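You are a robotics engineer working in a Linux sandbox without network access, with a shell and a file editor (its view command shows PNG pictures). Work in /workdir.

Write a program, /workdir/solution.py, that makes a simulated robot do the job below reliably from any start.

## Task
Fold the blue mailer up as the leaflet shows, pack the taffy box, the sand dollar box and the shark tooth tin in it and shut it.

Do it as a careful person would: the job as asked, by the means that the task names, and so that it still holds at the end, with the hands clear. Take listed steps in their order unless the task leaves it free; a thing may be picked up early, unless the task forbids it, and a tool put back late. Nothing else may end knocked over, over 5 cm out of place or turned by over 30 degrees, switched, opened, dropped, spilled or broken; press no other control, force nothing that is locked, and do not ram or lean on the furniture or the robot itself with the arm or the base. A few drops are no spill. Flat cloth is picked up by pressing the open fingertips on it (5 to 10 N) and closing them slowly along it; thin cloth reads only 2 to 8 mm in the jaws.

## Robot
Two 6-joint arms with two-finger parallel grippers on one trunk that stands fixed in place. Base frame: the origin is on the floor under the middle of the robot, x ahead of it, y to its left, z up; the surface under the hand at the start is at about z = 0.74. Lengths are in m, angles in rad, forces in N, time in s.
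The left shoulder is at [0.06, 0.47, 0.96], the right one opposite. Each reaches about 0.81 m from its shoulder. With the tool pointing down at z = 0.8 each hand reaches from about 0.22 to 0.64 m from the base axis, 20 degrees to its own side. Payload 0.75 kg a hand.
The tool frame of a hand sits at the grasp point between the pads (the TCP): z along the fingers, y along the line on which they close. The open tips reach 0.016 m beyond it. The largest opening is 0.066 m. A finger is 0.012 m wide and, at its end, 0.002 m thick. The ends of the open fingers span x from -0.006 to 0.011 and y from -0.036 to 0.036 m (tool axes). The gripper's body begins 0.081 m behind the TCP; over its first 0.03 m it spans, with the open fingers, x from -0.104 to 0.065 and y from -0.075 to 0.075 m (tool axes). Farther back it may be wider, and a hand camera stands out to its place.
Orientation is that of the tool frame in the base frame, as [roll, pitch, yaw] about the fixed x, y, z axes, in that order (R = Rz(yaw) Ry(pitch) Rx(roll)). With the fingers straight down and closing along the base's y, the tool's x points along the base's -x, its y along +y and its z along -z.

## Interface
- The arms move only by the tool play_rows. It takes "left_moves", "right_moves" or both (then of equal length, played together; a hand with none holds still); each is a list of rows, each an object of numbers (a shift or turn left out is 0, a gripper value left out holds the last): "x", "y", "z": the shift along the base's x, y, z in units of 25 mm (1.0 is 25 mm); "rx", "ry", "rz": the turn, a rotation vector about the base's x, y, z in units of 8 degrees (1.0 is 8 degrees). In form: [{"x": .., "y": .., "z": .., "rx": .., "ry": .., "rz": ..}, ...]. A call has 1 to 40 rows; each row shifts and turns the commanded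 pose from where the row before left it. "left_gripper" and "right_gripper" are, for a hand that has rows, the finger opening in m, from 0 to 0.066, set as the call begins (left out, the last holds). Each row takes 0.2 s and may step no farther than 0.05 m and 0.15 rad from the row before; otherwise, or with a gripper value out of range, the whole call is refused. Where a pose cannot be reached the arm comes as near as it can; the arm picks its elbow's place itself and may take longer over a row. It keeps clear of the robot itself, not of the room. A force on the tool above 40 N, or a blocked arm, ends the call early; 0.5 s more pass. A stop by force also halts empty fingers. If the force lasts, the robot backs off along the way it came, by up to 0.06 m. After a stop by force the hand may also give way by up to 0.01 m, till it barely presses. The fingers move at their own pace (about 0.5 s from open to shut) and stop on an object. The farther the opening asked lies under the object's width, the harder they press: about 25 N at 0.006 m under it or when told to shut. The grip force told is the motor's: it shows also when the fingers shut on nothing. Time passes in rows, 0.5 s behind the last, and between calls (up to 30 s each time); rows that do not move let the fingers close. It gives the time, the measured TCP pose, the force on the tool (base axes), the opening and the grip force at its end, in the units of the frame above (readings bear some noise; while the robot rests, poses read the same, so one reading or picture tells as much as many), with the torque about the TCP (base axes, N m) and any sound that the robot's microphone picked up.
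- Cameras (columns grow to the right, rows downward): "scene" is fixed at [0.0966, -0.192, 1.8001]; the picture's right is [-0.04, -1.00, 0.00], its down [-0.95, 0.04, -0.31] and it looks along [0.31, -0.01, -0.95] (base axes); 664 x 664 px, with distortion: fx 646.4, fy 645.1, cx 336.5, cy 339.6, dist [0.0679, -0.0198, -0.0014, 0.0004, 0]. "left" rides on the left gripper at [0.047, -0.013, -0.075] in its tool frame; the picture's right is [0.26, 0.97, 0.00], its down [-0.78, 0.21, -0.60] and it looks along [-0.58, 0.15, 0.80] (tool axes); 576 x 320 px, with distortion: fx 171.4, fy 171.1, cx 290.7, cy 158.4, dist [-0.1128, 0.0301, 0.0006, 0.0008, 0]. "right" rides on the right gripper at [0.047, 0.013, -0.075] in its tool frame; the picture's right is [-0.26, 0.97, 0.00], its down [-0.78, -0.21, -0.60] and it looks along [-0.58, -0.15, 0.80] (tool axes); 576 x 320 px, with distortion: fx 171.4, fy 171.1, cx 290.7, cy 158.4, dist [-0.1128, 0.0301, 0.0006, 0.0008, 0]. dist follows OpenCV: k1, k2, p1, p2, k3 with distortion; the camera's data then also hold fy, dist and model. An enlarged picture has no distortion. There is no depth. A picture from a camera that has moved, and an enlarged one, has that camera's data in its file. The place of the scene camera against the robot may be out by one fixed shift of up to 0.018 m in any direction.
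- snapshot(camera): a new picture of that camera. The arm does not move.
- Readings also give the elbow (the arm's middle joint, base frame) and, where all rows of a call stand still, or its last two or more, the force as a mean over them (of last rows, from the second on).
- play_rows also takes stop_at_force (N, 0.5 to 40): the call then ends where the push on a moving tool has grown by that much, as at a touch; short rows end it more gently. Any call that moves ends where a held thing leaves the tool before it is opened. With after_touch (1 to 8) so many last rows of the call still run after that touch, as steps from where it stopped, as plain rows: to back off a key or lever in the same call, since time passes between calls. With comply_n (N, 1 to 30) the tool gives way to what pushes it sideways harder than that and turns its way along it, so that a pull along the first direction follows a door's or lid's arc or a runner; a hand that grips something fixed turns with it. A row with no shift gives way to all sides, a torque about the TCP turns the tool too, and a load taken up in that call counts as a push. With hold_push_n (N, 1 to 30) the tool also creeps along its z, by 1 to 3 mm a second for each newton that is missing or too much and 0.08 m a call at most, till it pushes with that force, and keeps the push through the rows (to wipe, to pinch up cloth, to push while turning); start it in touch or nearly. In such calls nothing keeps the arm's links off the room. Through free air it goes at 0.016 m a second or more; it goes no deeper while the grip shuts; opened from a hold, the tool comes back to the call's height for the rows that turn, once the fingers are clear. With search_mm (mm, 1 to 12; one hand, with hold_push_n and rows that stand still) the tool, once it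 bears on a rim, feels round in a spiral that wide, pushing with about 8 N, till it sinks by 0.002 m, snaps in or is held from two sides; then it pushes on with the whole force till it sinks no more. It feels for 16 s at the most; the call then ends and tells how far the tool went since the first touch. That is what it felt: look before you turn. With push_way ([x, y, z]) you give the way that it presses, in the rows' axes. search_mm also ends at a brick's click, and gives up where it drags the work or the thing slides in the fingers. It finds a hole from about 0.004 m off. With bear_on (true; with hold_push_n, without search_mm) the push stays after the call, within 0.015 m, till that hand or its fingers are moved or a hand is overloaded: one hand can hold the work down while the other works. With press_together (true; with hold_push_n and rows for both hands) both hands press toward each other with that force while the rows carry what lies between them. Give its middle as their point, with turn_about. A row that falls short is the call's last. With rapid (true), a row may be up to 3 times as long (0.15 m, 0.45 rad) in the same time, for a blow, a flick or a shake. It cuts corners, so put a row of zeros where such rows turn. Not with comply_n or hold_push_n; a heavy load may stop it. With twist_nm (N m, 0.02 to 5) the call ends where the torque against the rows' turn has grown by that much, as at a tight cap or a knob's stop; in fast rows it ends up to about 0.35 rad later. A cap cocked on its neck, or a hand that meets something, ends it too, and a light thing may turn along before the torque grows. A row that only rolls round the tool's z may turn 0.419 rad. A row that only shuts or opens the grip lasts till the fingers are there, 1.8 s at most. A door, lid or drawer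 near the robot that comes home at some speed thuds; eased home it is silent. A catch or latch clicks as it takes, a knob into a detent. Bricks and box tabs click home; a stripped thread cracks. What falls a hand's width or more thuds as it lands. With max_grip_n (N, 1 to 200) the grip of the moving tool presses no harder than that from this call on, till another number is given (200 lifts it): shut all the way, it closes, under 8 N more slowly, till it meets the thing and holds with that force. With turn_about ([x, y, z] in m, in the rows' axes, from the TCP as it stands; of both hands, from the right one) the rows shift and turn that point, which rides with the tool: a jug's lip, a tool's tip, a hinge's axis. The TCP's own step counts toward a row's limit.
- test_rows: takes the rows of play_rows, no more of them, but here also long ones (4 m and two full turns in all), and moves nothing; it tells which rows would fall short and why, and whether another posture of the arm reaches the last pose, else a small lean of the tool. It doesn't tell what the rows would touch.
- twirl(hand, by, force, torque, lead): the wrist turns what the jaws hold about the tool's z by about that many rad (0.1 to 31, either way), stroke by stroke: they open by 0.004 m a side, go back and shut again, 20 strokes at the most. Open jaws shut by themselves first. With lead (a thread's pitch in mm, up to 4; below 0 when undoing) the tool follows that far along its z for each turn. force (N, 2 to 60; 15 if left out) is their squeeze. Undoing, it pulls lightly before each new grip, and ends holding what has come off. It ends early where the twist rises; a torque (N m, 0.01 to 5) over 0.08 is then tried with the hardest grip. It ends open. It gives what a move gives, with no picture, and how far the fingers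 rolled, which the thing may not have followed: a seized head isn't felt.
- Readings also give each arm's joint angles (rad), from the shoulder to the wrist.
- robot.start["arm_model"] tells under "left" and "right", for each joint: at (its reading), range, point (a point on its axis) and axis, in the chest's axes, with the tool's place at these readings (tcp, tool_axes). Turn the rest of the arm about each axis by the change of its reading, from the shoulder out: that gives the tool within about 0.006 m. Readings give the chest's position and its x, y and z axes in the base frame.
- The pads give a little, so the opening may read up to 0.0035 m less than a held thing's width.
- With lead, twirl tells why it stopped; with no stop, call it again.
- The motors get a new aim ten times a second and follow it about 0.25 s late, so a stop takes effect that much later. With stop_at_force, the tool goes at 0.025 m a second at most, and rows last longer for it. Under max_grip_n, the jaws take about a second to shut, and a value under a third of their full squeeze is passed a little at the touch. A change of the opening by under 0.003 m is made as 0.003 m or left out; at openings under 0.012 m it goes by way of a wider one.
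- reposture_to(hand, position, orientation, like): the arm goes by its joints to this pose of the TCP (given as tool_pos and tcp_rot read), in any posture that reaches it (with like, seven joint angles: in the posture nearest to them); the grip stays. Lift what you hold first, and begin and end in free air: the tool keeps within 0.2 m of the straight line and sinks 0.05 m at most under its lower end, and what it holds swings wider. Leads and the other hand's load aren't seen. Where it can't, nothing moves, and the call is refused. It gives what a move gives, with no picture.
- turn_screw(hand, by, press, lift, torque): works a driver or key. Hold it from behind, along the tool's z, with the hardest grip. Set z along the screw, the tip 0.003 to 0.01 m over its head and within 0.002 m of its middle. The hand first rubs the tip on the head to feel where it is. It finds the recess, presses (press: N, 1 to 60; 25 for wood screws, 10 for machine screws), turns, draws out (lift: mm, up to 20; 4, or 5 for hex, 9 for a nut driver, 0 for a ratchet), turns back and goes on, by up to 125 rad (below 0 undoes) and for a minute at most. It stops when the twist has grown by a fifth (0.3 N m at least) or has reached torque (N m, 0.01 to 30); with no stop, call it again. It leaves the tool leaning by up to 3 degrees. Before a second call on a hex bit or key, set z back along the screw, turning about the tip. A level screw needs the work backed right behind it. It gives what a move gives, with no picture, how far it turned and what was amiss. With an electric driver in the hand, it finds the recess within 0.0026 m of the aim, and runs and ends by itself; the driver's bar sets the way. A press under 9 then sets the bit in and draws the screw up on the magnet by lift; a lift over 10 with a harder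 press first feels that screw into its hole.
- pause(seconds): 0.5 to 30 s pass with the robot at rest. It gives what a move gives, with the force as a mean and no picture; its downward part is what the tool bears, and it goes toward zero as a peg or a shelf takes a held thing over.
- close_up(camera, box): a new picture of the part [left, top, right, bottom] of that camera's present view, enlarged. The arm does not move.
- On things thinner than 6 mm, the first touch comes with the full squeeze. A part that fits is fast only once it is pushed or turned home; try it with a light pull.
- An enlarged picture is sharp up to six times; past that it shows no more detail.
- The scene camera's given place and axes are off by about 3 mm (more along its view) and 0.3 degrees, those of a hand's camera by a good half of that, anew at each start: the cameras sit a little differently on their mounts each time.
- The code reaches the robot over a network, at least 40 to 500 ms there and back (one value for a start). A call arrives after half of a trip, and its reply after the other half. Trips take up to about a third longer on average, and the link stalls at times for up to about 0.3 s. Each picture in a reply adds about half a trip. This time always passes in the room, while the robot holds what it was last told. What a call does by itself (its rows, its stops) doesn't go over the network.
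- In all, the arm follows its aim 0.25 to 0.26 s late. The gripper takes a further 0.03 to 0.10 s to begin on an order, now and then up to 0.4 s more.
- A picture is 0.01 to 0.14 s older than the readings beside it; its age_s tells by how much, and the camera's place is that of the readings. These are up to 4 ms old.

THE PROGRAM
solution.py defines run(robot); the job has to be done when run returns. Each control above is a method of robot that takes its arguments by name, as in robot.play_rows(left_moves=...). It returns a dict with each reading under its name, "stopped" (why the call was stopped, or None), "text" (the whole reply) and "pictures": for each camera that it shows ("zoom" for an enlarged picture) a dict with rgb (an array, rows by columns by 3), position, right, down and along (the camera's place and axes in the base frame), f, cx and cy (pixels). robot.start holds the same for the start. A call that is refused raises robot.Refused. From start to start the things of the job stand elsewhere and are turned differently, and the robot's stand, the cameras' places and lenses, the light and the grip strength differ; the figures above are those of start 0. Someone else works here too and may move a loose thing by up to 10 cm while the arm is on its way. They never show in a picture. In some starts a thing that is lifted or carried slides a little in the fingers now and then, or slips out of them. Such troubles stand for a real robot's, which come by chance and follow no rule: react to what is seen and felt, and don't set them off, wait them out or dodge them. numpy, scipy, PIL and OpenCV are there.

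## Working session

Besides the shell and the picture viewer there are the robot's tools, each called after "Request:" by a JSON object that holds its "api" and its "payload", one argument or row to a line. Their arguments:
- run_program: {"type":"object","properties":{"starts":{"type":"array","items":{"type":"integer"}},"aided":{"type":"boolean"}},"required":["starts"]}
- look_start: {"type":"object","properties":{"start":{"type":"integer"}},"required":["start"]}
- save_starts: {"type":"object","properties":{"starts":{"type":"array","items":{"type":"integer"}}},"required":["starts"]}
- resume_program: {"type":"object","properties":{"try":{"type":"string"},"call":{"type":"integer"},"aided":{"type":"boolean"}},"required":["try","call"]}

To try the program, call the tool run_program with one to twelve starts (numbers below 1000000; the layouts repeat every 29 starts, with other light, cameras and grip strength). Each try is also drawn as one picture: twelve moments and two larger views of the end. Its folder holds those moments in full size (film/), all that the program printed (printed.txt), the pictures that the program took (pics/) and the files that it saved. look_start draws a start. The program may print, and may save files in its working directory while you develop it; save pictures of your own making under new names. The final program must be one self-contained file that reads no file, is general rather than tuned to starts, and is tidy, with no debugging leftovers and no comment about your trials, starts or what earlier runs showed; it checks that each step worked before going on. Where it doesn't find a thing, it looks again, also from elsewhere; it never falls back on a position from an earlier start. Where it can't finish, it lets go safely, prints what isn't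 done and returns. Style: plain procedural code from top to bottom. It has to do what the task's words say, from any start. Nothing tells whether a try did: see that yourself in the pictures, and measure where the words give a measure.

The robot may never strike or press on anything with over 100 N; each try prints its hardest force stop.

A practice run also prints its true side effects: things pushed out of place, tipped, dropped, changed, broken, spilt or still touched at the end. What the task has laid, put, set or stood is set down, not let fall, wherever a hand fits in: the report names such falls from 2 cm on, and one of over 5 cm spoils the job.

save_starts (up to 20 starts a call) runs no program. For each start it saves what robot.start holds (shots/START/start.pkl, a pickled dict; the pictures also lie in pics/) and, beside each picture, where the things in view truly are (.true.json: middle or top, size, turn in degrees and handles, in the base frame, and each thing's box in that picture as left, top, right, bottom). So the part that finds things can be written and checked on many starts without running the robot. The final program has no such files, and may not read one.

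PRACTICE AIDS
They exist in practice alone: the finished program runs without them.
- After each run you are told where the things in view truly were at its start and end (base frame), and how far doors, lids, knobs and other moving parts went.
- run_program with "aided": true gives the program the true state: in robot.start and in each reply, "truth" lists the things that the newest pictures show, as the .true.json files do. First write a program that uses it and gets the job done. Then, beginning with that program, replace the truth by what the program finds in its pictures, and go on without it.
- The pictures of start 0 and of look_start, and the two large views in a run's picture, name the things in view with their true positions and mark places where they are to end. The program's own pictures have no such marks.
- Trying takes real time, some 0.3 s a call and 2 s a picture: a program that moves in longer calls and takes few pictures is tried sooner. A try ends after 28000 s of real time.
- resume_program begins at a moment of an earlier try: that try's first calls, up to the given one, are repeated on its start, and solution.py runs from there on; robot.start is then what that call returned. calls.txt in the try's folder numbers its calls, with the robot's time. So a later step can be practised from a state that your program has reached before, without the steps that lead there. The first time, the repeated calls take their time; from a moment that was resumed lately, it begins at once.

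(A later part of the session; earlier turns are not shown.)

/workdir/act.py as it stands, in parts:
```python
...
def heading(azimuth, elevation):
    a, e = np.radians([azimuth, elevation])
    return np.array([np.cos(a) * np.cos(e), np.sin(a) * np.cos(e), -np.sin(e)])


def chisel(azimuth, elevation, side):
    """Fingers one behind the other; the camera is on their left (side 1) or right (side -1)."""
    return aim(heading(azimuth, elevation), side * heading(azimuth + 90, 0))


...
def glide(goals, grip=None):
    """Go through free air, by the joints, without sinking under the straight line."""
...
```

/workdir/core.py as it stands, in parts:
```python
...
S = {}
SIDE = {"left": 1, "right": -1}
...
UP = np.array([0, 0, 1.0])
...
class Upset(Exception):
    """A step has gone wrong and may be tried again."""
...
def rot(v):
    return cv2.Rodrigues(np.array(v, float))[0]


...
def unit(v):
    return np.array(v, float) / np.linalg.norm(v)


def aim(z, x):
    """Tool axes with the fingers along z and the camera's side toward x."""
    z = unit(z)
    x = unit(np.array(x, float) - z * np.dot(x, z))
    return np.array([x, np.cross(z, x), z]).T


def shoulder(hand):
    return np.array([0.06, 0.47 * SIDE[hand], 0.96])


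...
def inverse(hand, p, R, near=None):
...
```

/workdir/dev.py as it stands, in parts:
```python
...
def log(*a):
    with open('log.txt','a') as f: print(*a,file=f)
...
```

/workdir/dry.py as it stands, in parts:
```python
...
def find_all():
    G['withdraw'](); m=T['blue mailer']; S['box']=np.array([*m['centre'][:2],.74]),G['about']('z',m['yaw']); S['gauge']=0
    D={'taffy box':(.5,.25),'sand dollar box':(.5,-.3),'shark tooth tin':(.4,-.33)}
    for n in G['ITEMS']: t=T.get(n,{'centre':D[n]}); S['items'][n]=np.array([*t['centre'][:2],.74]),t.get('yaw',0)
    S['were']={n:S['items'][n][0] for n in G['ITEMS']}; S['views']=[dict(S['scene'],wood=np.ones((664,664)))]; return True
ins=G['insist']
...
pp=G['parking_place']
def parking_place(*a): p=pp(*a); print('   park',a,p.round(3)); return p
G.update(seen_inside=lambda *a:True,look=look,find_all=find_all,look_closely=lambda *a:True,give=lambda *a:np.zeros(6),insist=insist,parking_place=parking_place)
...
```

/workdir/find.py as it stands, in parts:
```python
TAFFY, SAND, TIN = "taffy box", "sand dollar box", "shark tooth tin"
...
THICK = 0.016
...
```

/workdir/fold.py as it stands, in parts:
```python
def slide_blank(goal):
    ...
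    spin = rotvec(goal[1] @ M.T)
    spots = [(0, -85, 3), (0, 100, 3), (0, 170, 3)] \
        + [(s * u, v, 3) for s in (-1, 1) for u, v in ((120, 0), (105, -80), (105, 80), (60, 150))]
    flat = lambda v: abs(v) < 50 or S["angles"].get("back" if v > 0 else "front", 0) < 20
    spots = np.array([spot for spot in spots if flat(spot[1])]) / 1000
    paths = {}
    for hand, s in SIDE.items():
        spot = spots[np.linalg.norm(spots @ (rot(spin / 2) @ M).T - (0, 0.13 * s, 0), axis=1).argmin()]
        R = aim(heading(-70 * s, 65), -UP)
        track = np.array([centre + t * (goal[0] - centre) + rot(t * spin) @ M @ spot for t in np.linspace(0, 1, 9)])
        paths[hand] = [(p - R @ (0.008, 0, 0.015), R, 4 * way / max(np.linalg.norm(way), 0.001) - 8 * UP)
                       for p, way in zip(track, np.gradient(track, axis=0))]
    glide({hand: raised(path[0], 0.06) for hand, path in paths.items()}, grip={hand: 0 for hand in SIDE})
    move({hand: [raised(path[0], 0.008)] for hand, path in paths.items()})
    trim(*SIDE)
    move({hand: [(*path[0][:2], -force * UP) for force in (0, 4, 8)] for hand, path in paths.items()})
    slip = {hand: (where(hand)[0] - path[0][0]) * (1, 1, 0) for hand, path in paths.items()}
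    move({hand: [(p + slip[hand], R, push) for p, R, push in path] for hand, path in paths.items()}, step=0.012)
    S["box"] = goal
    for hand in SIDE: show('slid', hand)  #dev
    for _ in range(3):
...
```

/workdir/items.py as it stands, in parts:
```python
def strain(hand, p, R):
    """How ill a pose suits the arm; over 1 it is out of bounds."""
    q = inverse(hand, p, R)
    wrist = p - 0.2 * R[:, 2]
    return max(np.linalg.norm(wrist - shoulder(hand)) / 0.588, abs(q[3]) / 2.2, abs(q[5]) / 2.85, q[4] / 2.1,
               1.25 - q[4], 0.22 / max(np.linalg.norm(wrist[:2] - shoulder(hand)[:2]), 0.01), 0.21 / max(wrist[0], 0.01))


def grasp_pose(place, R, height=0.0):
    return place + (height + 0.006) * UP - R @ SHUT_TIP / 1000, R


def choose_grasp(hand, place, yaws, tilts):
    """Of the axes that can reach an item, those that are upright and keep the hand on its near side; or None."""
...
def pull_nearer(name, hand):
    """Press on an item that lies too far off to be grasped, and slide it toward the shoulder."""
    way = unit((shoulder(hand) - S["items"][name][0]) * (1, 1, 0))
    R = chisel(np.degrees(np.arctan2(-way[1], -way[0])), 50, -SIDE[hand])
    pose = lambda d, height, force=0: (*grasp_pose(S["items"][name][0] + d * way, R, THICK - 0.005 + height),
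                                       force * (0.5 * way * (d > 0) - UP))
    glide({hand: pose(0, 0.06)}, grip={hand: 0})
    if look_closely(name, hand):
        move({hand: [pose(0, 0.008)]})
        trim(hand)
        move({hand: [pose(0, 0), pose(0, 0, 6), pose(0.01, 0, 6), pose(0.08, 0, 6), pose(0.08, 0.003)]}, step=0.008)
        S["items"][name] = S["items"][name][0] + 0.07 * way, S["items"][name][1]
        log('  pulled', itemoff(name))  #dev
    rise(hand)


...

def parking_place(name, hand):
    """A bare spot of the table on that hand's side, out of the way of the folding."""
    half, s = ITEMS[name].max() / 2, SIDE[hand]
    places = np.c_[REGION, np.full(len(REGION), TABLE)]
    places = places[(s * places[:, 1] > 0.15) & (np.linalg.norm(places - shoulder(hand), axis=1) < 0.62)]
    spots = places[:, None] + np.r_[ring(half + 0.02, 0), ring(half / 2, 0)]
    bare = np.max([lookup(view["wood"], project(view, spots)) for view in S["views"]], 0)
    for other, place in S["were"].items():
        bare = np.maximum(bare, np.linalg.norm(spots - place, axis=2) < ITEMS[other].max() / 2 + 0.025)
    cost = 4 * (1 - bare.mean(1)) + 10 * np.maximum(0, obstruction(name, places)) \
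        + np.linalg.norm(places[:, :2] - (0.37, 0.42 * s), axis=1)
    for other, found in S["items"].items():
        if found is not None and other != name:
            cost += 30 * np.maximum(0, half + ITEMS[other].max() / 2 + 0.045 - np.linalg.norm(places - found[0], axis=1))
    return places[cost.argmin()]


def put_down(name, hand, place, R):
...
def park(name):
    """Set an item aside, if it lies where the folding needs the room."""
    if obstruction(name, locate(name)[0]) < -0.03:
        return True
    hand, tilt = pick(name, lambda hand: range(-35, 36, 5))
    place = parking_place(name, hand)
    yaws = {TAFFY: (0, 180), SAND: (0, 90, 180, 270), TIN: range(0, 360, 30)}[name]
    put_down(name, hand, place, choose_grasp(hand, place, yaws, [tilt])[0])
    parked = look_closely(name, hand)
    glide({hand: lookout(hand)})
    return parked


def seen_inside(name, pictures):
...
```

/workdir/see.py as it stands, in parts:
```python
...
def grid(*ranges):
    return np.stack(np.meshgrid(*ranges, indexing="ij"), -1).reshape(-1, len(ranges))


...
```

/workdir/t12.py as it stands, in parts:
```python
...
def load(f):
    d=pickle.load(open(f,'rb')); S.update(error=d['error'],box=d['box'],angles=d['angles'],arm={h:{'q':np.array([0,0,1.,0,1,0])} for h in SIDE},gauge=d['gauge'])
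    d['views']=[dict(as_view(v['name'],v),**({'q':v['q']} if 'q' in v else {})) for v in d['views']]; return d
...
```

```bash
cd /workdir && ./B && for i in $(seq 0 28); do echo "== $i"; python3 dry.py $i "folding the front" 2>&1 | grep -v '^--' | cut -c1-170; done
```

```text
== 0
   park ('shark tooth tin', 'right') [ 0.366 -0.432  0.74 ]
   park ('sand dollar box', 'right') [ 0.462 -0.456  0.74 ]
26 park:977 pick:912 pull_nearer:889 {'l q5~0': 8}
27 pick:912 pull_nearer:892 rise:722 {'l q5~0': 11}
30 run:1516 park:977 pick:926 {'l q2': 65}
31 run:1516 park:977 pick:927 {'l q2': 65}
   park ('taffy box', 'left') [0.582 0.304 0.74 ]
43 run:1517 lay_out:1060 slide_blank:1037 {'l q5~0': 8}
44 run:1517 lay_out:1060 slide_blank:1046 {'l q5~0': 8}
48 run:1517 lay_out:1060 slide_blank:1037 {'l q5~0': 11}
49 run:1517 lay_out:1060 slide_blank:1046 {'l q5~0': 11}
== 1
   park ('shark tooth tin', 'right') [ 0.366 -0.432  0.74 ]
   park ('sand dollar box', 'right') [ 0.462 -0.456  0.74 ]
   park ('taffy box', 'left') [0.462 0.456 0.74 ]
37 run:1517 lay_out:1060 slide_blank:1033 {'r q5~0': 10}
38 run:1517 lay_out:1060 slide_blank:1035 {'l q5~0': 11, 'r q5~0': 9}
39 run:1517 lay_out:1060 slide_blank:1037 {'r q5~0': 9, 'l q5~0': 7}
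40 run:1517 lay_out:1060 slide_blank:1046 {'l q5~0': 8}
== 2
1 find_all:66 withdraw:779 glide:710 {'l reach': np.float64(0.595)}
   park ('sand dollar box', 'right') [ 0.334 -0.432  0.74 ]
   park ('taffy box', 'left') [0.366 0.456 0.74 ]
26 run:1517 lay_out:1060 slide_blank:1033 {'r q5~0': 10}
27 run:1517 lay_out:1060 slide_blank:1035 {'r q5~0': 10}
28 run:1517 lay_out:1060 slide_blank:1037 {'r q5~0': 11, 'l q5~0': 10}
29 run:1517 lay_out:1060 slide_blank:1046 {'l q5~0': 10}
33 run:1517 lay_out:1060 slide_blank:1037 {'l q5~0': 7}
34 run:1517 lay_out:1060 slide_blank:1046 {'l q5~0': 7}
== 3
   park ('shark tooth tin', 'right') [ 0.366 -0.432  0.74 ]
   park ('taffy box', 'left') [0.366 0.456 0.74 ]
   park ('sand dollar box', 'right') [ 0.462 -0.456  0.74 ]
39 run:1517 lay_out:1060 slide_blank:1037 {'l q5~0': 7}
40 run:1517 lay_out:1060 slide_blank:1046 {'l q5~0': 7}
== 4
   park ('sand dollar box', 'right') [ 0.366 -0.432  0.74 ]
17 run:1517 lay_out:1060 slide_blank:1037 {'l q5~0': 8}
18 run:1517 lay_out:1060 slide_blank:1046 {'l q5~0': 8}
== 5
3 run:1516 park:977 pick:924 {'l q2': 64}
4 run:1516 park:977 pick:926 {'l q2': 67}
5 run:1516 park:977 pick:927 {'l q2': 67}
6 run:1516 park:977 pick:931 {'l q2': 64}
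   park ('shark tooth tin', 'left') [0.366 0.432 0.74 ]
   park ('sand dollar box', 'right') [ 0.366 -0.432  0.74 ]
28 run:1517 lay_out:1060 slide_blank:1037 {'l q5~0': 6}
29 run:1517 lay_out:1060 slide_blank:1046 {'l q5~0': 6}
== 6
   park ('shark tooth tin', 'right') [ 0.366 -0.432  0.74 ]
   park ('sand dollar box', 'right') [ 0.462 -0.456  0.74 ]
   park ('taffy box', 'left') [0.526 0.416 0.74 ]
37 run:1517 lay_out:1060 slide_blank:1033 {'r q5~0': 5}
38 run:1517 lay_out:1060 slide_blank:1035 {'l q5~0': 10, 'r q5~0': 5}
39 run:1517 lay_out:1060 slide_blank:1037 {'l q5~0': 8, 'r q5~0': 10}
40 run:1517 lay_out:1060 slide_blank:1046 {'l q5~0': 8}
44 run:1517 lay_out:1060 slide_blank:1037 {'l q5~0': 10}
45 run:1517 lay_out:1060 slide_blank:1046 {'l q5~0': 10}
== 7
   park ('shark tooth tin', 'right') [ 0.366 -0.432  0.74 ]
   park ('taffy box', 'left') [0.366 0.456 0.74 ]
   park ('sand dollar box', 'right') [ 0.462 -0.456  0.74 ]
37 run:1517 lay_out:1060 slide_blank:1033 {'r q5~0': 9}
38 run:1517 lay_out:1060 slide_blank:1035 {'r q5~0': 8}
39 run:1517 lay_out:1060 slide_blank:1037 {'r q5~0': 11}
44 run:1517 lay_out:1060 slide_blank:1037 {'l q5~0': 9}
45 run:1517 lay_out:1060 slide_blank:1046 {'l q5~0': 10}
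== 8
   park ('shark tooth tin', 'right') [ 0.494 -0.424  0.74 ]
   park ('sand dollar box', 'right') [ 0.254 -0.352  0.74 ]
   park ('taffy box', 'left') [0.366 0.456 0.74 ]
37 run:1517 lay_out:1060 slide_blank:1033 {'r q5~0': 9}
38 run:1517 lay_out:1060 slide_blank:1035 {'r q5~0': 9}
39 run:1517 lay_out:1060 slide_blank:1037 {'r q5~0': 11, 'l q5~0': 8}
40 run:1517 lay_out:1060 slide_blank:1046 {'l q5~0': 8}
== 9
   park ('shark tooth tin', 'right') [ 0.366 -0.432  0.74 ]
   park ('sand dollar box', 'right') [ 0.462 -0.456  0.74 ]
27 run:1517 lay_out:1060 slide_blank:1035 {'r q5~0': 10}
28 run:1517 lay_out:1060 slide_blank:1037 {'r q5~0': 11}
== 10
1 find_all:66 withdraw:779 glide:710 {'l reach': np.float64(0.593)}
   park ('shark tooth tin', 'right') [ 0.366 -0.432  0.74 ]
   park ('taffy box', 'left') [0.366 0.456 0.74 ]
   park ('sand dollar box', 'right') [ 0.462 -0.456  0.74 ]
39 run:1517 lay_out:1060 slide_blank:1037 {'l q5~0': 6}
40 run:1517 lay_out:1060 slide_blank:1046 {'l q5~0': 6}
== 11
   park ('sand dollar box', 'right') [ 0.366 -0.432  0.74 ]
   park ('shark tooth tin', 'right') [ 0.462 -0.456  0.74 ]
   park ('taffy box', 'left') [0.398 0.456 0.74 ]
== 12
   park ('sand dollar box', 'right') [ 0.366 -0.432  0.74 ]
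   park ('shark tooth tin', 'right') [ 0.462 -0.456  0.74 ]
   park ('taffy box', 'left') [0.366 0.456 0.74 ]
39 run:1517 lay_out:1060 slide_blank:1033 {'r q5~0': 10}
40 run:1517 lay_out:1060 slide_blank:1035 {'r q5~0': 9}
41 run:1517 lay_out:1060 slide_blank:1037 {'r q5~0': 9, 'l q5~0': 7}
42 run:1517 lay_out:1060 slide_blank:1046 {'l q5~0': 7}
== 13
   park ('shark tooth tin', 'right') [ 0.366 -0.432  0.74 ]
   park ('taffy box', 'left') [0.366 0.456 0.74 ]
   park ('sand dollar box', 'right') [ 0.462 -0.456  0.74 ]
39 run:1517 lay_out:1060 slide_blank:1037 {'l q5~0': 7}
40 run:1517 lay_out:1060 slide_blank:1046 {'l q5~0': 8}
== 14
   park ('shark tooth tin', 'right') [ 0.366 -0.432  0.74 ]
   park ('sand dollar box', 'right') [ 0.462 -0.456  0.74 ]
   park ('taffy box', 'left') [0.23  0.376 0.74 ]
Traceback (most recent call last):
  File "/workdir/dry.py", line 77, in <module>
    G['run'](F); print('dry: calls',F.n,'looks',F.looks,'time %.0f'%F.t)
    ~~~~~~~~^^^
  File "<string>", line 1538, in run
  File "<string>", line 1516, in run
  File "/workdir/dry.py", line 73, in insist
    print('--',what,'t=%.0f'%F.t); ins(what,*a)
                                   ~~~^^^^^^^^^
  File "<string>", line 1491, in insist
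  File "<string>", line 1516, in <lambda>
  File "<string>", line 980, in park
  File "<string>", line 962, in put_down
  File "<string>", line 838, in grasp_pose
TypeError: unsupported operand type(s) for @: 'NoneType' and 'tuple'
== 15
   park ('taffy box', 'left') [0.366 0.456 0.74 ]
   park ('sand dollar box', 'right') [ 0.366 -0.432  0.74 ]
== 16
   park ('sand dollar box', 'right') [ 0.366 -0.432  0.74 ]
   park ('taffy box', 'left') [0.366 0.456 0.74 ]
   park ('shark tooth tin', 'right') [ 0.462 -0.456  0.74 ]
37 run:1517 lay_out:1060 slide_blank:1033 {'r q5~0': 10}
38 run:1517 lay_out:1060 slide_blank:1035 {'r q5~0': 9}
39 run:1517 lay_out:1060 slide_blank:1037 {'r q5~0': 10}
== 17
   park ('shark tooth tin', 'right') [ 0.366 -0.432  0.74 ]
   park ('sand dollar box', 'right') [ 0.462 -0.456  0.74 ]
28 run:1517 lay_out:1060 slide_blank:1037 {'l q5~0': 7}
29 run:1517 lay_out:1060 slide_blank:1046 {'l q5~0': 7}
== 18
   park ('shark tooth tin', 'right') [ 0.366 -0.432  0.74 ]
   park ('taffy box', 'left') [0.502 0.456 0.74 ]
Traceback (most recent call last):
  File "/workdir/dry.py", line 77, in <module>
    G['run'](F); print('dry: calls',F.n,'looks',F.looks,'time %.0f'%F.t)
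    ~~~~~~~~^^^
  File "<string>", line 1538, in run
  File "<string>", line 1516, in run
  File "/workdir/dry.py", line 73, in insist
    print('--',what,'t=%.0f'%F.t); ins(what,*a)
                                   ~~~^^^^^^^^^
  File "<string>", line 1491, in insist
  File "<string>", line 1516, in <lambda>
  File "<string>", line 980, in park
  File "<string>", line 962, in put_down
  File "<string>", line 838, in grasp_pose
TypeError: unsupported operand type(s) for @: 'NoneType' and 'tuple'
== 19
   park ('sand dollar box', 'right') [ 0.542 -0.368  0.74 ]
   park ('shark tooth tin', 'right') [ 0.566 -0.272  0.74 ]
   park ('taffy box', 'left') [0.366 0.456 0.74 ]
44 run:1517 lay_out:1060 slide_blank:1037 {'l q5~0': 8}
45 run:1517 lay_out:1060 slide_blank:1046 {'l q5~0': 8}
== 20
   park ('shark tooth tin', 'right') [ 0.366 -0.432  0.74 ]
   park ('taffy box', 'left') [0.366 0.456 0.74 ]
   park ('sand dollar box', 'right') [ 0.462 -0.456  0.74 ]
37 run:1517 lay_out:1060 slide_blank:1033 {'r q5~0': 6}
38 run:1517 lay_out:1060 slide_blank:1035 {'r q5~0': 5}
39 run:1517 lay_out:1060 slide_blank:1037 {'r q5~0': 9, 'l q5~0': 10}
40 run:1517 lay_out:1060 slide_blank:1046 {'l q5~0': 10}
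== 21
1 find_all:66 withdraw:779 glide:710 {'l reach': np.float64(0.597)}
   park ('shark tooth tin', 'right') [ 0.366 -0.432  0.74 ]
   park ('sand dollar box', 'right') [ 0.462 -0.456  0.74 ]
   park ('taffy box', 'left') [0.526 0.344 0.74 ]
36 lay_out:1060 slide_blank:1032 glide:710 {'r wristx': np.float64(0.208)}
37 run:1517 lay_out:1060 slide_blank:1033 {'r q5~0': 4, 'r wristx': np.float64(0.208)}
38 run:1517 lay_out:1060 slide_blank:1035 {'l q5~0': 10, 'r q5~0': 5}
39 run:1517 lay_out:1060 slide_blank:1037 {'l q5~0': 8, 'r q5~0': 10, 'r wristx': np.float64(0.21)}
40 run:1517 lay_out:1060 slide_blank:1046 {'l q5~0': 9}
44 run:1517 lay_out:1060 slide_blank:1037 {'l q5~0': 11}
45 run:1517 lay_out:1060 slide_blank:1046 {'l q5~0': 11}
== 22
   park ('sand dollar box', 'right') [ 0.366 -0.432  0.74 ]
   park ('shark tooth tin', 'right') [ 0.462 -0.456  0.74 ]
25 park:977 pick:912 pull_nearer:887 {'l q5~0': 7}
26 park:977 pick:912 pull_nearer:889 {'l q5~0': -5}
27 pick:912 pull_nearer:892 rise:722 {'l q5~0': 5}
   park ('taffy box', 'left') [0.526 0.368 0.74 ]
42 run:1517 lay_out:1060 slide_blank:1035 {'r q5~0': 11}
43 run:1517 lay_out:1060 slide_blank:1037 {'l q5~0': 10}
44 run:1517 lay_out:1060 slide_blank:1046 {'l q5~0': 10}
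== 23
   park ('shark tooth tin', 'right') [ 0.366 -0.432  0.74 ]
   park ('sand dollar box', 'right') [ 0.462 -0.456  0.74 ]
   park ('taffy box', 'left') [0.262 0.456 0.74 ]
Traceback (most recent call last):
  File "/workdir/dry.py", line 77, in <module>
    G['run'](F); print('dry: calls',F.n,'looks',F.looks,'time %.0f'%F.t)
    ~~~~~~~~^^^
  File "<string>", line 1538, in run
  File "<string>", line 1516, in run
  File "/workdir/dry.py", line 73, in insist
    print('--',what,'t=%.0f'%F.t); ins(what,*a)
                                   ~~~^^^^^^^^^
  File "<string>", line 1491, in insist
  File "<string>", line 1516, in <lambda>
  File "<string>", line 980, in park
  File "<string>", line 962, in put_down
  File "<string>", line 838, in grasp_pose
TypeError: unsupported operand type(s) for @: 'NoneType' and 'tuple'
== 24
   park ('taffy box', 'left') [0.366 0.456 0.74 ]
   park ('sand dollar box', 'right') [ 0.43  -0.432  0.74 ]
28 run:1517 lay_out:1060 slide_blank:1037 {'l q5~0': 10}
29 run:1517 lay_out:1060 slide_blank:1046 {'l q5~0': 10}
33 run:1517 lay_out:1060 slide_blank:1037 {'l q5~0': 7}
34 run:1517 lay_out:1060 slide_blank:1046 {'l q5~0': 7}
== 25
   park ('shark tooth tin', 'right') [ 0.366 -0.432  0.74 ]
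   park ('sand dollar box', 'right') [ 0.462 -0.456  0.74 ]
   park ('taffy box', 'left') [0.23  0.416 0.74 ]
Traceback (most recent call last):
  File "/workdir/dry.py", line 77, in <module>
    G['run'](F); print('dry: calls',F.n,'looks',F.looks,'time %.0f'%F.t)
    ~~~~~~~~^^^
  File "<string>", line 1538, in run
  File "<string>", line 1516, in run
  File "/workdir/dry.py", line 73, in insist
    print('--',what,'t=%.0f'%F.t); ins(what,*a)
                                   ~~~^^^^^^^^^
  File "<string>", line 1491, in insist
  File "<string>", line 1516, in <lambda>
  File "<string>", line 980, in park
  File "<string>", line 962, in put_down
  File "<string>", line 838, in grasp_pose
TypeError: unsupported operand type(s) for @: 'NoneType' and 'tuple'
== 26
   park ('shark tooth tin', 'right') [ 0.366 -0.432  0.74 ]
   park ('taffy box', 'left') [0.366 0.456 0.74 ]
   park ('sand dollar box', 'right') [ 0.462 -0.456  0.74 ]
39 run:1517 lay_out:1060 slide_blank:1037 {'l q5~0': 8}
40 run:1517 lay_out:1060 slide_blank:1046 {'l q5~0': 8}
44 run:1517 lay_out:1060 slide_blank:1037 {'l q5~0': 10}
45 run:1517 lay_out:1060 slide_blank:1046 {'l q5~0': 10}
== 27
   park ('shark tooth tin', 'right') [ 0.366 -0.432  0.74 ]
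   park ('sand dollar box', 'right') [ 0.462 -0.456  0.74 ]
28 run:1517 lay_out:1060 slide_blank:1037 {'l q5~0': 10}
29 run:1517 lay_out:1060 slide_blank:1046 {'l q5~0': 10}
== 28
   park ('sand dollar box', 'right') [ 0.366 -0.432  0.74 ]
   park ('taffy box', 'left') [0.366 0.456 0.74 ]
   park ('shark tooth tin', 'right') [ 0.462 -0.456  0.74 ]
```

```bash
cd /workdir && cat > t14.py <<'EOF'
import json,glob,numpy as np
for lay in range(29):
    T={}
    for f in glob.glob(f'/workdir/shots/{lay}/pics/*.true.json'):
        d=json.load(open(f)); d=d if isinstance(d,list) else d.get('things',d)
        for x in d: T[x['name']]=x
    s=''
    for n in ('blue mailer','taffy box','sand dollar box','shark tooth tin'):
        t=T.get(n)
        if not t: s+=' | --'; continue
        c=np.array(t['centre'][:2]); d=np.linalg.norm(c-(0.06,0.47*np.sign(c[1])))
        s+=' | %.2f %5.2f y%4.0f d%.2f'%(*c,t.get('yaw',0),d)
    o=[(n,np.round(t['centre'][:2],2).tolist()) for n,t in T.items() if not n.startswith('blue mailer') and n not in ('taffy box','sand dollar box','shark tooth tin') and 'centre' in t]
    print(lay,s,o)
EOF
python3 t14.py
```

```text
0  | 0.37 -0.08 y-104 d0.50 | 0.66  0.11 y-152 d0.70 | 0.57 -0.30 y  48 d0.54 | 0.45 -0.34 y -26 d0.41 []
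1  | 0.30  0.03 y -98 d0.51 | 0.58  0.21 y   9 d0.58 | 0.57 -0.12 y  35 d0.62 | 0.40 -0.21 y -67 d0.43 []
2  | 0.34 -0.09 y-115 d0.47 | 0.45  0.25 y -49 d0.45 | 0.36 -0.36 y-151 d0.32 | 0.43 -0.46 y  50 d0.37 []
3  | 0.40  0.10 y -62 d0.50 | 0.53  0.36 y-113 d0.48 | 0.53 -0.20 y  26 d0.54 | 0.43 -0.18 y-113 d0.47 []
4  | 0.36  0.07 y -70 d0.50 | 0.66  0.36 y-150 d0.61 | 0.60 -0.09 y 157 d0.66 | 0.56 -0.32 y 138 d0.53 []
5  | 0.35  0.17 y -59 d0.42 | 0.56  0.41 y  -7 d0.50 | 0.57 -0.11 y 136 d0.62 | 0.55  0.05 y 118 d0.65 []
6  | 0.28 -0.02 y-102 d0.50 | 0.59  0.20 y-101 d0.59 | 0.53 -0.25 y 100 d0.52 | 0.31 -0.37 y-122 d0.27 []
7  | 0.34  0.01 y-127 d0.53 | 0.46  0.31 y-120 d0.43 | 0.56 -0.23 y -94 d0.56 | 0.41 -0.30 y  61 d0.39 []
8  | 0.33 -0.03 y -69 d0.52 | 0.61  0.27 y-145 d0.59 | 0.57 -0.14 y  23 d0.61 | 0.49 -0.27 y-151 d0.47 []
9  | 0.36  0.03 y -91 d0.53 | 0.65  0.28 y  78 d0.62 | 0.52 -0.21 y-166 d0.53 | 0.43 -0.26 y 108 d0.43 []
10  | 0.30 -0.11 y -60 d0.43 | 0.40  0.19 y-172 d0.45 | 0.49 -0.35 y -33 d0.45 | 0.31 -0.38 y  69 d0.27 []
11  | 0.37  0.09 y -89 d0.49 | 0.50  0.34 y -82 d0.46 | 0.43 -0.30 y  34 d0.40 | 0.47 -0.13 y-125 d0.54 []
12  | 0.30  0.05 y -63 d0.48 | 0.59  0.24 y  80 d0.58 | 0.39 -0.42 y 104 d0.33 | 0.58 -0.14 y -14 d0.62 []
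13  | 0.33  0.07 y -97 d0.48 | 0.41  0.37 y  46 d0.36 | 0.44 -0.16 y-157 d0.49 | 0.29 -0.24 y-163 d0.32 []
14  | 0.30  0.14 y-115 d0.41 | 0.65  0.22 y 113 d0.64 | 0.43 -0.17 y  61 d0.47 | 0.25 -0.24 y 165 d0.30 []
15  | 0.35  0.03 y -38 d0.53 | 0.33  0.31 y -83 d0.31 | 0.50 -0.18 y  -9 d0.53 | 0.64 -0.26 y  79 d0.62 []
16  | 0.37 -0.01 y -85 d0.55 | 0.49  0.23 y 107 d0.49 | 0.39 -0.31 y-140 d0.37 | 0.52 -0.21 y 101 d0.53 []
17  | 0.41  0.08 y -64 d0.52 | 0.71  0.31 y -40 d0.67 | 0.41 -0.23 y-131 d0.43 | 0.33 -0.15 y 108 d0.42 []
18  | 0.32 -0.07 y-102 d0.48 | 0.53  0.18 y 147 d0.55 | 0.64 -0.14 y 126 d0.67 | 0.40 -0.28 y 128 d0.39 []
19  | 0.37  0.10 y-120 d0.48 | 0.55  0.34 y -79 d0.50 | 0.49 -0.15 y-179 d0.54 | 0.50 -0.28 y -71 d0.48 []
20  | 0.31  0.01 y -78 d0.53 | 0.48  0.25 y 133 d0.47 | 0.55 -0.23 y  77 d0.54 | 0.44 -0.27 y -43 d0.43 []
21  | 0.26 -0.03 y-103 d0.48 | 0.47  0.21 y  27 d0.48 | 0.43 -0.30 y 170 d0.41 | 0.34 -0.39 y  59 d0.29 []
22  | 0.38 -0.02 y -79 d0.55 | 0.64  0.27 y-116 d0.61 | 0.47 -0.34 y   6 d0.43 | 0.56 -0.30 y  54 d0.52 []
23  | 0.36  0.17 y -77 d0.43 | 0.65  0.24 y -65 d0.63 | 0.56 -0.16 y  70 d0.59 | 0.53 -0.04 y  -8 d0.64 []
24  | 0.40  0.10 y-115 d0.50 | 0.58  0.29 y  21 d0.55 | 0.63 -0.15 y  25 d0.65 | 0.67 -0.30 y -69 d0.63 []
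25  | 0.27  0.01 y -80 d0.51 | 0.45  0.28 y-115 d0.44 | 0.39 -0.29 y  31 d0.37 | 0.29 -0.28 y-130 d0.30 []
26  | 0.35 -0.04 y-101 d0.51 | 0.61  0.28 y  18 d0.58 | 0.62 -0.25 y-130 d0.61 | 0.42 -0.27 y 100 d0.41 []
27  | 0.37  0.11 y -78 d0.48 | 0.70  0.23 y 163 d0.68 | 0.39 -0.18 y-144 d0.44 | 0.30 -0.10 y   8 d0.44 []
28  | 0.43  0.07 y 180 d0.54 | 0.36  0.35 y -10 d0.32 | 0.30 -0.39 y  72 d0.26 | 0.40 -0.30 y  14 d0.38 []
```

```bash
cd /workdir && python3 - <<'EOF'
import re
s=open('items.py').read()
old=s[s.index("    way = unit((shoulder(hand) - S[\"items\"][name][0])"):s.index("    glide({hand: pose(0, 0.06)}, grip={hand: 0})")]
new='''    place, s = S["items"][name][0], SIDE[hand]
    way = unit((shoulder(hand) - place) * (1, 1, 0))
    choices = [chisel(np.degrees(np.arctan2(-way[1], -way[0])) + turn * s, elevation, -s)
               for turn, elevation in grid((0, 15, 30), range(30, 80, 5))]
    R = min(choices, key=lambda R: max(strain(hand, *grasp_pose(place + d * way, R, height))
                                       for d, height in grid((0, 0.08), (0.01, 0.08))))
    pose = lambda d, height, force=0: (*grasp_pose(S["items"][name][0] + d * way, R, THICK - 0.005 + height),
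                                       force * (0.5 * way * (d > 0) - UP))
    log('  pull', np.degrees(np.arcsin(-R[2, 2])).round(), np.degrees(inverse(hand, *pose(0, 0)[:2])).round(), np.degrees(inverse(hand, *pose(0.08, 0)[:2])).round())  #dev
'''
s=s.replace(old,new)
s=s.replace('''def parking_place(name, hand):
    """A bare spot of the table on that hand's side, out of the way of the folding."""''','''def parking_place(name, hand, tilt):
    """A bare spot on that hand's side, out of the way of the folding, and the axes with which to reach it."""''')
s=s.replace('''    return places[cost.argmin()]
''','''    yaws = {TAFFY: (0, 180), SAND: (0, 90, 180, 270), TIN: range(0, 360, 30)}[name]
    for place in places[cost.argsort()]:
        R = choose_grasp(hand, place, yaws, [tilt])[0]
        if R is not None:
            return place, R
    raise Upset("there is no place for the " + name)
''')
s=s.replace('''    place = parking_place(name, hand)
    yaws = {TAFFY: (0, 180), SAND: (0, 90, 180, 270), TIN: range(0, 360, 30)}[name]
    put_down(name, hand, place, choose_grasp(hand, place, yaws, [tilt])[0])
''','''    put_down(name, hand, *parking_place(name, hand, tilt))
''')
open('items.py','w').write(s)
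d=open('dry.py').read()
d=d.replace("print('   park',a,p.round(3)); return p","print('   park',a,p[0].round(3)); return p")
d=d.replace("S['views']=[dict(S['scene'],wood=np.ones((664,664)))]","S['views']=[dict(S['scene'],wood=np.ones((664,664)),position=np.array([.4,0,2.5]),axes=np.diag([1.,-1,-1]))]")
open('dry.py','w').write(d)
EOF
sed -i 's/R = aim(heading(-70 \* s, 65), -UP)/R = aim(heading(-70 * s, 75), -UP)/' items.py
./B; for i in $(seq 0 28); do echo "== $i"; python3 dry.py $i "folding the front" 2>&1 | grep -v '^--' | grep -v "park (" | cut -c1-170; grep pull /tmp/dry/log.txt | grep -v pulled; done
```

```text
== 0
30 run:1524 park:987 pick:931 {'l q2': 65}
31 run:1524 park:987 pick:932 {'l q2': 65}
43 run:1525 lay_out:1068 slide_blank:1045 {'l q5~0': 8}
44 run:1525 lay_out:1068 slide_blank:1054 {'l q5~0': 8}
48 run:1525 lay_out:1068 slide_blank:1045 {'l q5~0': 11}
49 run:1525 lay_out:1068 slide_blank:1054 {'l q5~0': 11}
  pull 50.0 [ -34.   63.   51.   24.   30. -126.] [ -35.   48.   83.   49.   16. -153.]
== 1
37 run:1525 lay_out:1068 slide_blank:1041 {'r q5~0': 10}
38 run:1525 lay_out:1068 slide_blank:1043 {'l q5~0': 11, 'r q5~0': 9}
39 run:1525 lay_out:1068 slide_blank:1045 {'r q5~0': 9, 'l q5~0': 7}
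40 run:1525 lay_out:1068 slide_blank:1054 {'l q5~0': 8}
== 2
1 find_all:66 withdraw:779 glide:710 {'l reach': np.float64(0.595)}
26 run:1525 lay_out:1068 slide_blank:1041 {'r q5~0': 10}
27 run:1525 lay_out:1068 slide_blank:1043 {'r q5~0': 10}
28 run:1525 lay_out:1068 slide_blank:1045 {'r q5~0': 11, 'l q5~0': 10}
29 run:1525 lay_out:1068 slide_blank:1054 {'l q5~0': 10}
33 run:1525 lay_out:1068 slide_blank:1045 {'l q5~0': 7}
34 run:1525 lay_out:1068 slide_blank:1054 {'l q5~0': 7}
== 3
39 run:1525 lay_out:1068 slide_blank:1045 {'l q5~0': 7}
40 run:1525 lay_out:1068 slide_blank:1054 {'l q5~0': 7}
== 4
17 run:1525 lay_out:1068 slide_blank:1045 {'l q5~0': 8}
18 run:1525 lay_out:1068 slide_blank:1054 {'l q5~0': 8}
== 5
3 run:1524 park:987 pick:929 {'l q2': 64}
4 run:1524 park:987 pick:931 {'l q2': 67}
5 run:1524 park:987 pick:932 {'l q2': 67}
6 run:1524 park:987 pick:936 {'l q2': 64}
28 run:1525 lay_out:1068 slide_blank:1045 {'l q5~0': 6}
29 run:1525 lay_out:1068 slide_blank:1054 {'l q5~0': 6}
== 6
37 run:1525 lay_out:1068 slide_blank:1041 {'r q5~0': 5}
38 run:1525 lay_out:1068 slide_blank:1043 {'l q5~0': 10, 'r q5~0': 5}
39 run:1525 lay_out:1068 slide_blank:1045 {'l q5~0': 8, 'r q5~0': 10}
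40 run:1525 lay_out:1068 slide_blank:1054 {'l q5~0': 8}
44 run:1525 lay_out:1068 slide_blank:1045 {'l q5~0': 10}
45 run:1525 lay_out:1068 slide_blank:1054 {'l q5~0': 10}
== 7
37 run:1525 lay_out:1068 slide_blank:1041 {'r q5~0': 9}
38 run:1525 lay_out:1068 slide_blank:1043 {'r q5~0': 8}
39 run:1525 lay_out:1068 slide_blank:1045 {'r q5~0': 11}
44 run:1525 lay_out:1068 slide_blank:1045 {'l q5~0': 9}
45 run:1525 lay_out:1068 slide_blank:1054 {'l q5~0': 10}
== 8
37 run:1525 lay_out:1068 slide_blank:1041 {'r q5~0': 9}
38 run:1525 lay_out:1068 slide_blank:1043 {'r q5~0': 9}
39 run:1525 lay_out:1068 slide_blank:1045 {'r q5~0': 11, 'l q5~0': 8}
40 run:1525 lay_out:1068 slide_blank:1054 {'l q5~0': 8}
== 9
27 run:1525 lay_out:1068 slide_blank:1043 {'r q5~0': 10}
28 run:1525 lay_out:1068 slide_blank:1045 {'r q5~0': 11}
== 10
1 find_all:66 withdraw:779 glide:710 {'l reach': np.float64(0.593)}
39 run:1525 lay_out:1068 slide_blank:1045 {'l q5~0': 6}
40 run:1525 lay_out:1068 slide_blank:1054 {'l q5~0': 6}
== 11
== 12
39 run:1525 lay_out:1068 slide_blank:1041 {'r q5~0': 10}
40 run:1525 lay_out:1068 slide_blank:1043 {'r q5~0': 9}
41 run:1525 lay_out:1068 slide_blank:1045 {'r q5~0': 9, 'l q5~0': 7}
42 run:1525 lay_out:1068 slide_blank:1054 {'l q5~0': 7}
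== 13
39 run:1525 lay_out:1068 slide_blank:1045 {'l q5~0': 7}
40 run:1525 lay_out:1068 slide_blank:1054 {'l q5~0': 8}
== 14
39 run:1525 lay_out:1068 slide_blank:1045 {'l q5~0': 10}
40 run:1525 lay_out:1068 slide_blank:1054 {'l q5~0': 10}
44 run:1525 lay_out:1068 slide_blank:1045 {'l q5~0': 7}
45 run:1525 lay_out:1068 slide_blank:1054 {'l q5~0': 7}
== 15
== 16
37 run:1525 lay_out:1068 slide_blank:1041 {'r q5~0': 10}
38 run:1525 lay_out:1068 slide_blank:1043 {'r q5~0': 9}
39 run:1525 lay_out:1068 slide_blank:1045 {'r q5~0': 10}
== 17
28 run:1525 lay_out:1068 slide_blank:1045 {'l q5~0': 7}
29 run:1525 lay_out:1068 slide_blank:1054 {'l q5~0': 7}
== 18
37 run:1525 lay_out:1068 slide_blank:1041 {'r q5~0': 10}
38 run:1525 lay_out:1068 slide_blank:1043 {'r q5~0': 9}
39 run:1525 lay_out:1068 slide_blank:1045 {'r q5~0': 11, 'l q5~0': 8}
40 run:1525 lay_out:1068 slide_blank:1054 {'l q5~0': 8}
44 run:1525 lay_out:1068 slide_blank:1045 {'l q5~0': 10}
45 run:1525 lay_out:1068 slide_blank:1054 {'l q5~0': 10}
== 19
44 run:1525 lay_out:1068 slide_blank:1045 {'l q5~0': 8}
45 run:1525 lay_out:1068 slide_blank:1054 {'l q5~0': 8}
== 20
37 run:1525 lay_out:1068 slide_blank:1041 {'r q5~0': 6}
38 run:1525 lay_out:1068 slide_blank:1043 {'r q5~0': 5}
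39 run:1525 lay_out:1068 slide_blank:1045 {'r q5~0': 9, 'l q5~0': 10}
40 run:1525 lay_out:1068 slide_blank:1054 {'l q5~0': 10}
== 21
1 find_all:66 withdraw:779 glide:710 {'l reach': np.float64(0.597)}
36 lay_out:1068 slide_blank:1040 glide:710 {'r wristx': np.float64(0.208)}
37 run:1525 lay_out:1068 slide_blank:1041 {'r q5~0': 4, 'r wristx': np.float64(0.208)}
38 run:1525 lay_out:1068 slide_blank:1043 {'l q5~0': 10, 'r q5~0': 5}
39 run:1525 lay_out:1068 slide_blank:1045 {'l q5~0': 8, 'r q5~0': 10, 'r wristx': np.float64(0.21)}
40 run:1525 lay_out:1068 slide_blank:1054 {'l q5~0': 9}
44 run:1525 lay_out:1068 slide_blank:1045 {'l q5~0': 11}
45 run:1525 lay_out:1068 slide_blank:1054 {'l q5~0': 11}
== 22
42 run:1525 lay_out:1068 slide_blank:1043 {'r q5~0': 11}
43 run:1525 lay_out:1068 slide_blank:1045 {'l q5~0': 10}
44 run:1525 lay_out:1068 slide_blank:1054 {'l q5~0': 10}
  pull 65.0 [-19.  49.  72.  -0.  33. -89.] [-18.  37.  98.  -0.  20. -89.]
== 23
39 run:1525 lay_out:1068 slide_blank:1045 {'l q5~0': 9}
40 run:1525 lay_out:1068 slide_blank:1054 {'l q5~0': 10}
== 24
28 run:1525 lay_out:1068 slide_blank:1045 {'l q5~0': 10}
29 run:1525 lay_out:1068 slide_blank:1054 {'l q5~0': 10}
33 run:1525 lay_out:1068 slide_blank:1045 {'l q5~0': 7}
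34 run:1525 lay_out:1068 slide_blank:1054 {'l q5~0': 7}
== 25
36 lay_out:1068 slide_blank:1040 glide:710 {'r wristx': np.float64(0.184)}
37 run:1525 lay_out:1068 slide_blank:1041 {'r q5~0': 2, 'r wristx': np.float64(0.184)}
38 run:1525 lay_out:1068 slide_blank:1043 {'r q5~0': 1, 'r wristx': np.float64(0.186)}
39 run:1525 lay_out:1068 slide_blank:1045 {'r q5~0': 10, 'r wristx': np.float64(0.204), 'l q5~0': 10}
40 run:1525 lay_out:1068 slide_blank:1054 {'l q5~0': 10}
== 26
39 run:1525 lay_out:1068 slide_blank:1045 {'l q5~0': 8}
40 run:1525 lay_out:1068 slide_blank:1054 {'l q5~0': 8}
44 run:1525 lay_out:1068 slide_blank:1045 {'l q5~0': 10}
45 run:1525 lay_out:1068 slide_blank:1054 {'l q5~0': 10}
== 27
28 run:1525 lay_out:1068 slide_blank:1045 {'l q5~0': 10}
29 run:1525 lay_out:1068 slide_blank:1054 {'l q5~0': 10}
== 28
```

```bash
cd /workdir && python3 - <<'EOF'
s=open('fold.py').read()
old=s[s.index("        R = aim(heading(-70 * s, 65), -UP)"):s.index("        paths[hand] = [(p - R @ (0.008, 0, 0.015), R")]
new='''        track = np.array([centre + t * (goal[0] - centre) + rot(t * spin) @ M @ spot for t in np.linspace(0, 1, 9)])
        choices = [aim(heading(-azimuth * s, elevation), -UP) for azimuth, elevation in grid((70, 85, 100), (65, 73))]
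        R = min(choices, key=lambda R: max(strain(hand, p + height * UP, R) for p in track for height in (0.015, 0.075)))
'''
s=s.replace(old,new)
open('fold.py','w').write(s)
EOF
./B; for i in $(seq 0 28); do echo "== $i"; python3 dry.py $i "folding the front" 2>&1 | grep -v '^--' | grep -v "park (" | cut -c1-170; grep pull /tmp/dry/log.txt | grep -v pulled; done | tr '\n' ' ' | sed 's/==/\n==/g'
```

```text
== 0 30 run:1525 park:987 pick:931 {'l q2': 65} 31 run:1525 park:987 pick:932 {'l q2': 65}   pull 50.0 [ -34.   63.   51.   24.   30. -126.] [ -35.   48.   83.   49.   16. -153.] 
== 1 
== 2 1 find_all:66 withdraw:779 glide:710 {'l reach': np.float64(0.595)} 
== 3 
== 4 
== 5 3 run:1525 park:987 pick:929 {'l q2': 64} 4 run:1525 park:987 pick:931 {'l q2': 67} 5 run:1525 park:987 pick:932 {'l q2': 67} 6 run:1525 park:987 pick:936 {'l q2': 64} 
== 6 
== 7 
== 8 
== 9 
== 10 1 find_all:66 withdraw:779 glide:710 {'l reach': np.float64(0.593)} 
== 11 
== 12 
== 13 
== 14 
== 15 
== 16 
== 17 
== 18 
== 19 
== 20 
== 21 1 find_all:66 withdraw:779 glide:710 {'l reach': np.float64(0.597)} 
== 22   pull 65.0 [-19.  49.  72.  -0.  33. -89.] [-18.  37.  98.  -0.  20. -89.] 
== 23 
== 24 
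== 25 
== 26 
== 27 
== 28 
```

```bash
cd /workdir && sed -i 's|/ 0.588, abs(q\[3\]) / 2.2, abs(q\[5\]) / 2.85, q\[4\] / 2.1,|/ 0.588, q[1] / 1.16, abs(q[3]) / 2.2, abs(q[5]) / 2.85, q[4] / 2.1,|' items.py && ./B && python3 dry.py 9 | cut -c1-200
```

```text
-- finding the things t=0
-- setting the shark tooth tin aside t=12
   park ('shark tooth tin', 'right', np.float64(0.0)) [ 0.366 -0.432  0.74 ]
-- setting the sand dollar box aside t=33
   park ('sand dollar box', 'right', np.float64(0.0)) [ 0.462 -0.456  0.74 ]
-- setting the taffy box aside t=52
-- laying the blank out t=52
-- folding the front wall t=96
-- folding the back wall t=153
72 run:1547 run:1528 fold_back:1158 {'l box': (-23, 'wrist/Tuck')}
73 run:1547 run:1528 fold_back:1161 {'l box': (-14, 'rail/Lid')}
74 run:1547 run:1528 fold_back:1166 {'l box': (-25, 'wrist/Tuck')}
-- folding the right ears t=233
84 run:1530 face_robot:1208 carry:1193 {'r q6': 169}
85 face_robot:1208 carry:1195 jaws:760 {'r q6': 169}
96 run:1547 run:1530 fold_ears:1229 {'r box': (-1, 'rail/rW')}
-- folding the left ears t=339
115 run:1547 run:1530 fold_ears:1229 {'l box': (-8, 'rail/lW')}
-- folding the left side t=406
-- folding the right side t=484
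-- creasing the tuck flap t=561
183 crease_tuck:1356 hold_floor:1344 hold:739 {'r box': (-2, 'rail/rT')}
193 run:1533 crease_tuck:1372 rise:720 {'r box': (-3, 'rail/rI')}
-- folding the left wing t=618
198 fold_wing:1390 hold_floor:1344 hold:739 {'r box': (-2, 'rail/rT')}
203 run:1535 fold_wing:1400 rise:720 {'r box': (-3, 'rail/rI')}
-- folding the right wing t=656
206 hold_floor:1344 hold:735 glide:710 {'l box': (2, 'f-/lW')}
208 fold_wing:1390 hold_floor:1344 hold:739 {'l box': (-2, 'rail/lT')}
213 run:1535 fold_wing:1400 rise:720 {'l box': (-3, 'rail/lI')}
-- packing the taffy box t=694
227 run:1547 run:1537 pack:1016 {'l box': (-1, 'rail/Lid')}
228 run:1547 run:1537 pack:1019 {'l box': (-1, 'rail/Lid')}
-- packing the sand dollar box t=755
-- packing the shark tooth tin t=799
-- shutting the lid t=840
258 run:1538 shut:1461 push_lid:1428 {'l box': (-3, 'dummy/Tuck')}
dry: calls 278 looks 44 time 936
```

```bash
cd /workdir && for i in 4 5 15 17 18 24 27; do echo "== $i"; python3 dry.py $i "shutting" 2>&1 | grep -E "pick|pull|Trace|Error|Not done|grasped" | cut -c1-170; grep pull /tmp/dry/log.txt | grep -v pulled; done
```

```text
== 4
  pull 65.0 [ -13.   50.   72.   13.   35. -116.] [ -13.   37.   97.   19.   23. -124.]
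== 5
== 15
  pull 65.0 [20. 50. 71.  0. 34. 90.] [20. 38. 96.  0. 21. 89.]
== 17
  pull 55.0 [ -17.   58.   58.   20.   31. -122.] [ -17.   44.   88.   37.   18. -141.]
  pull 65.0 [ -16.   48.   75.   13.   34. -117.] [ -17.   36.   99.   20.   22. -125.]
== 18
== 24
  pull 65.0 [15. 53. 66.  0. 37. 90.] [15. 40. 93.  0. 23. 89.]
== 27
  pull 55.0 [ -23.   61.   53.   18.   34. -120.] [ -24.   46.   84.   33.   19. -137.]
  pull 65.0 [-20.  50.  71.  -0.  34. -89.] [-20.  37.  97.  -0.  21. -89.]
```

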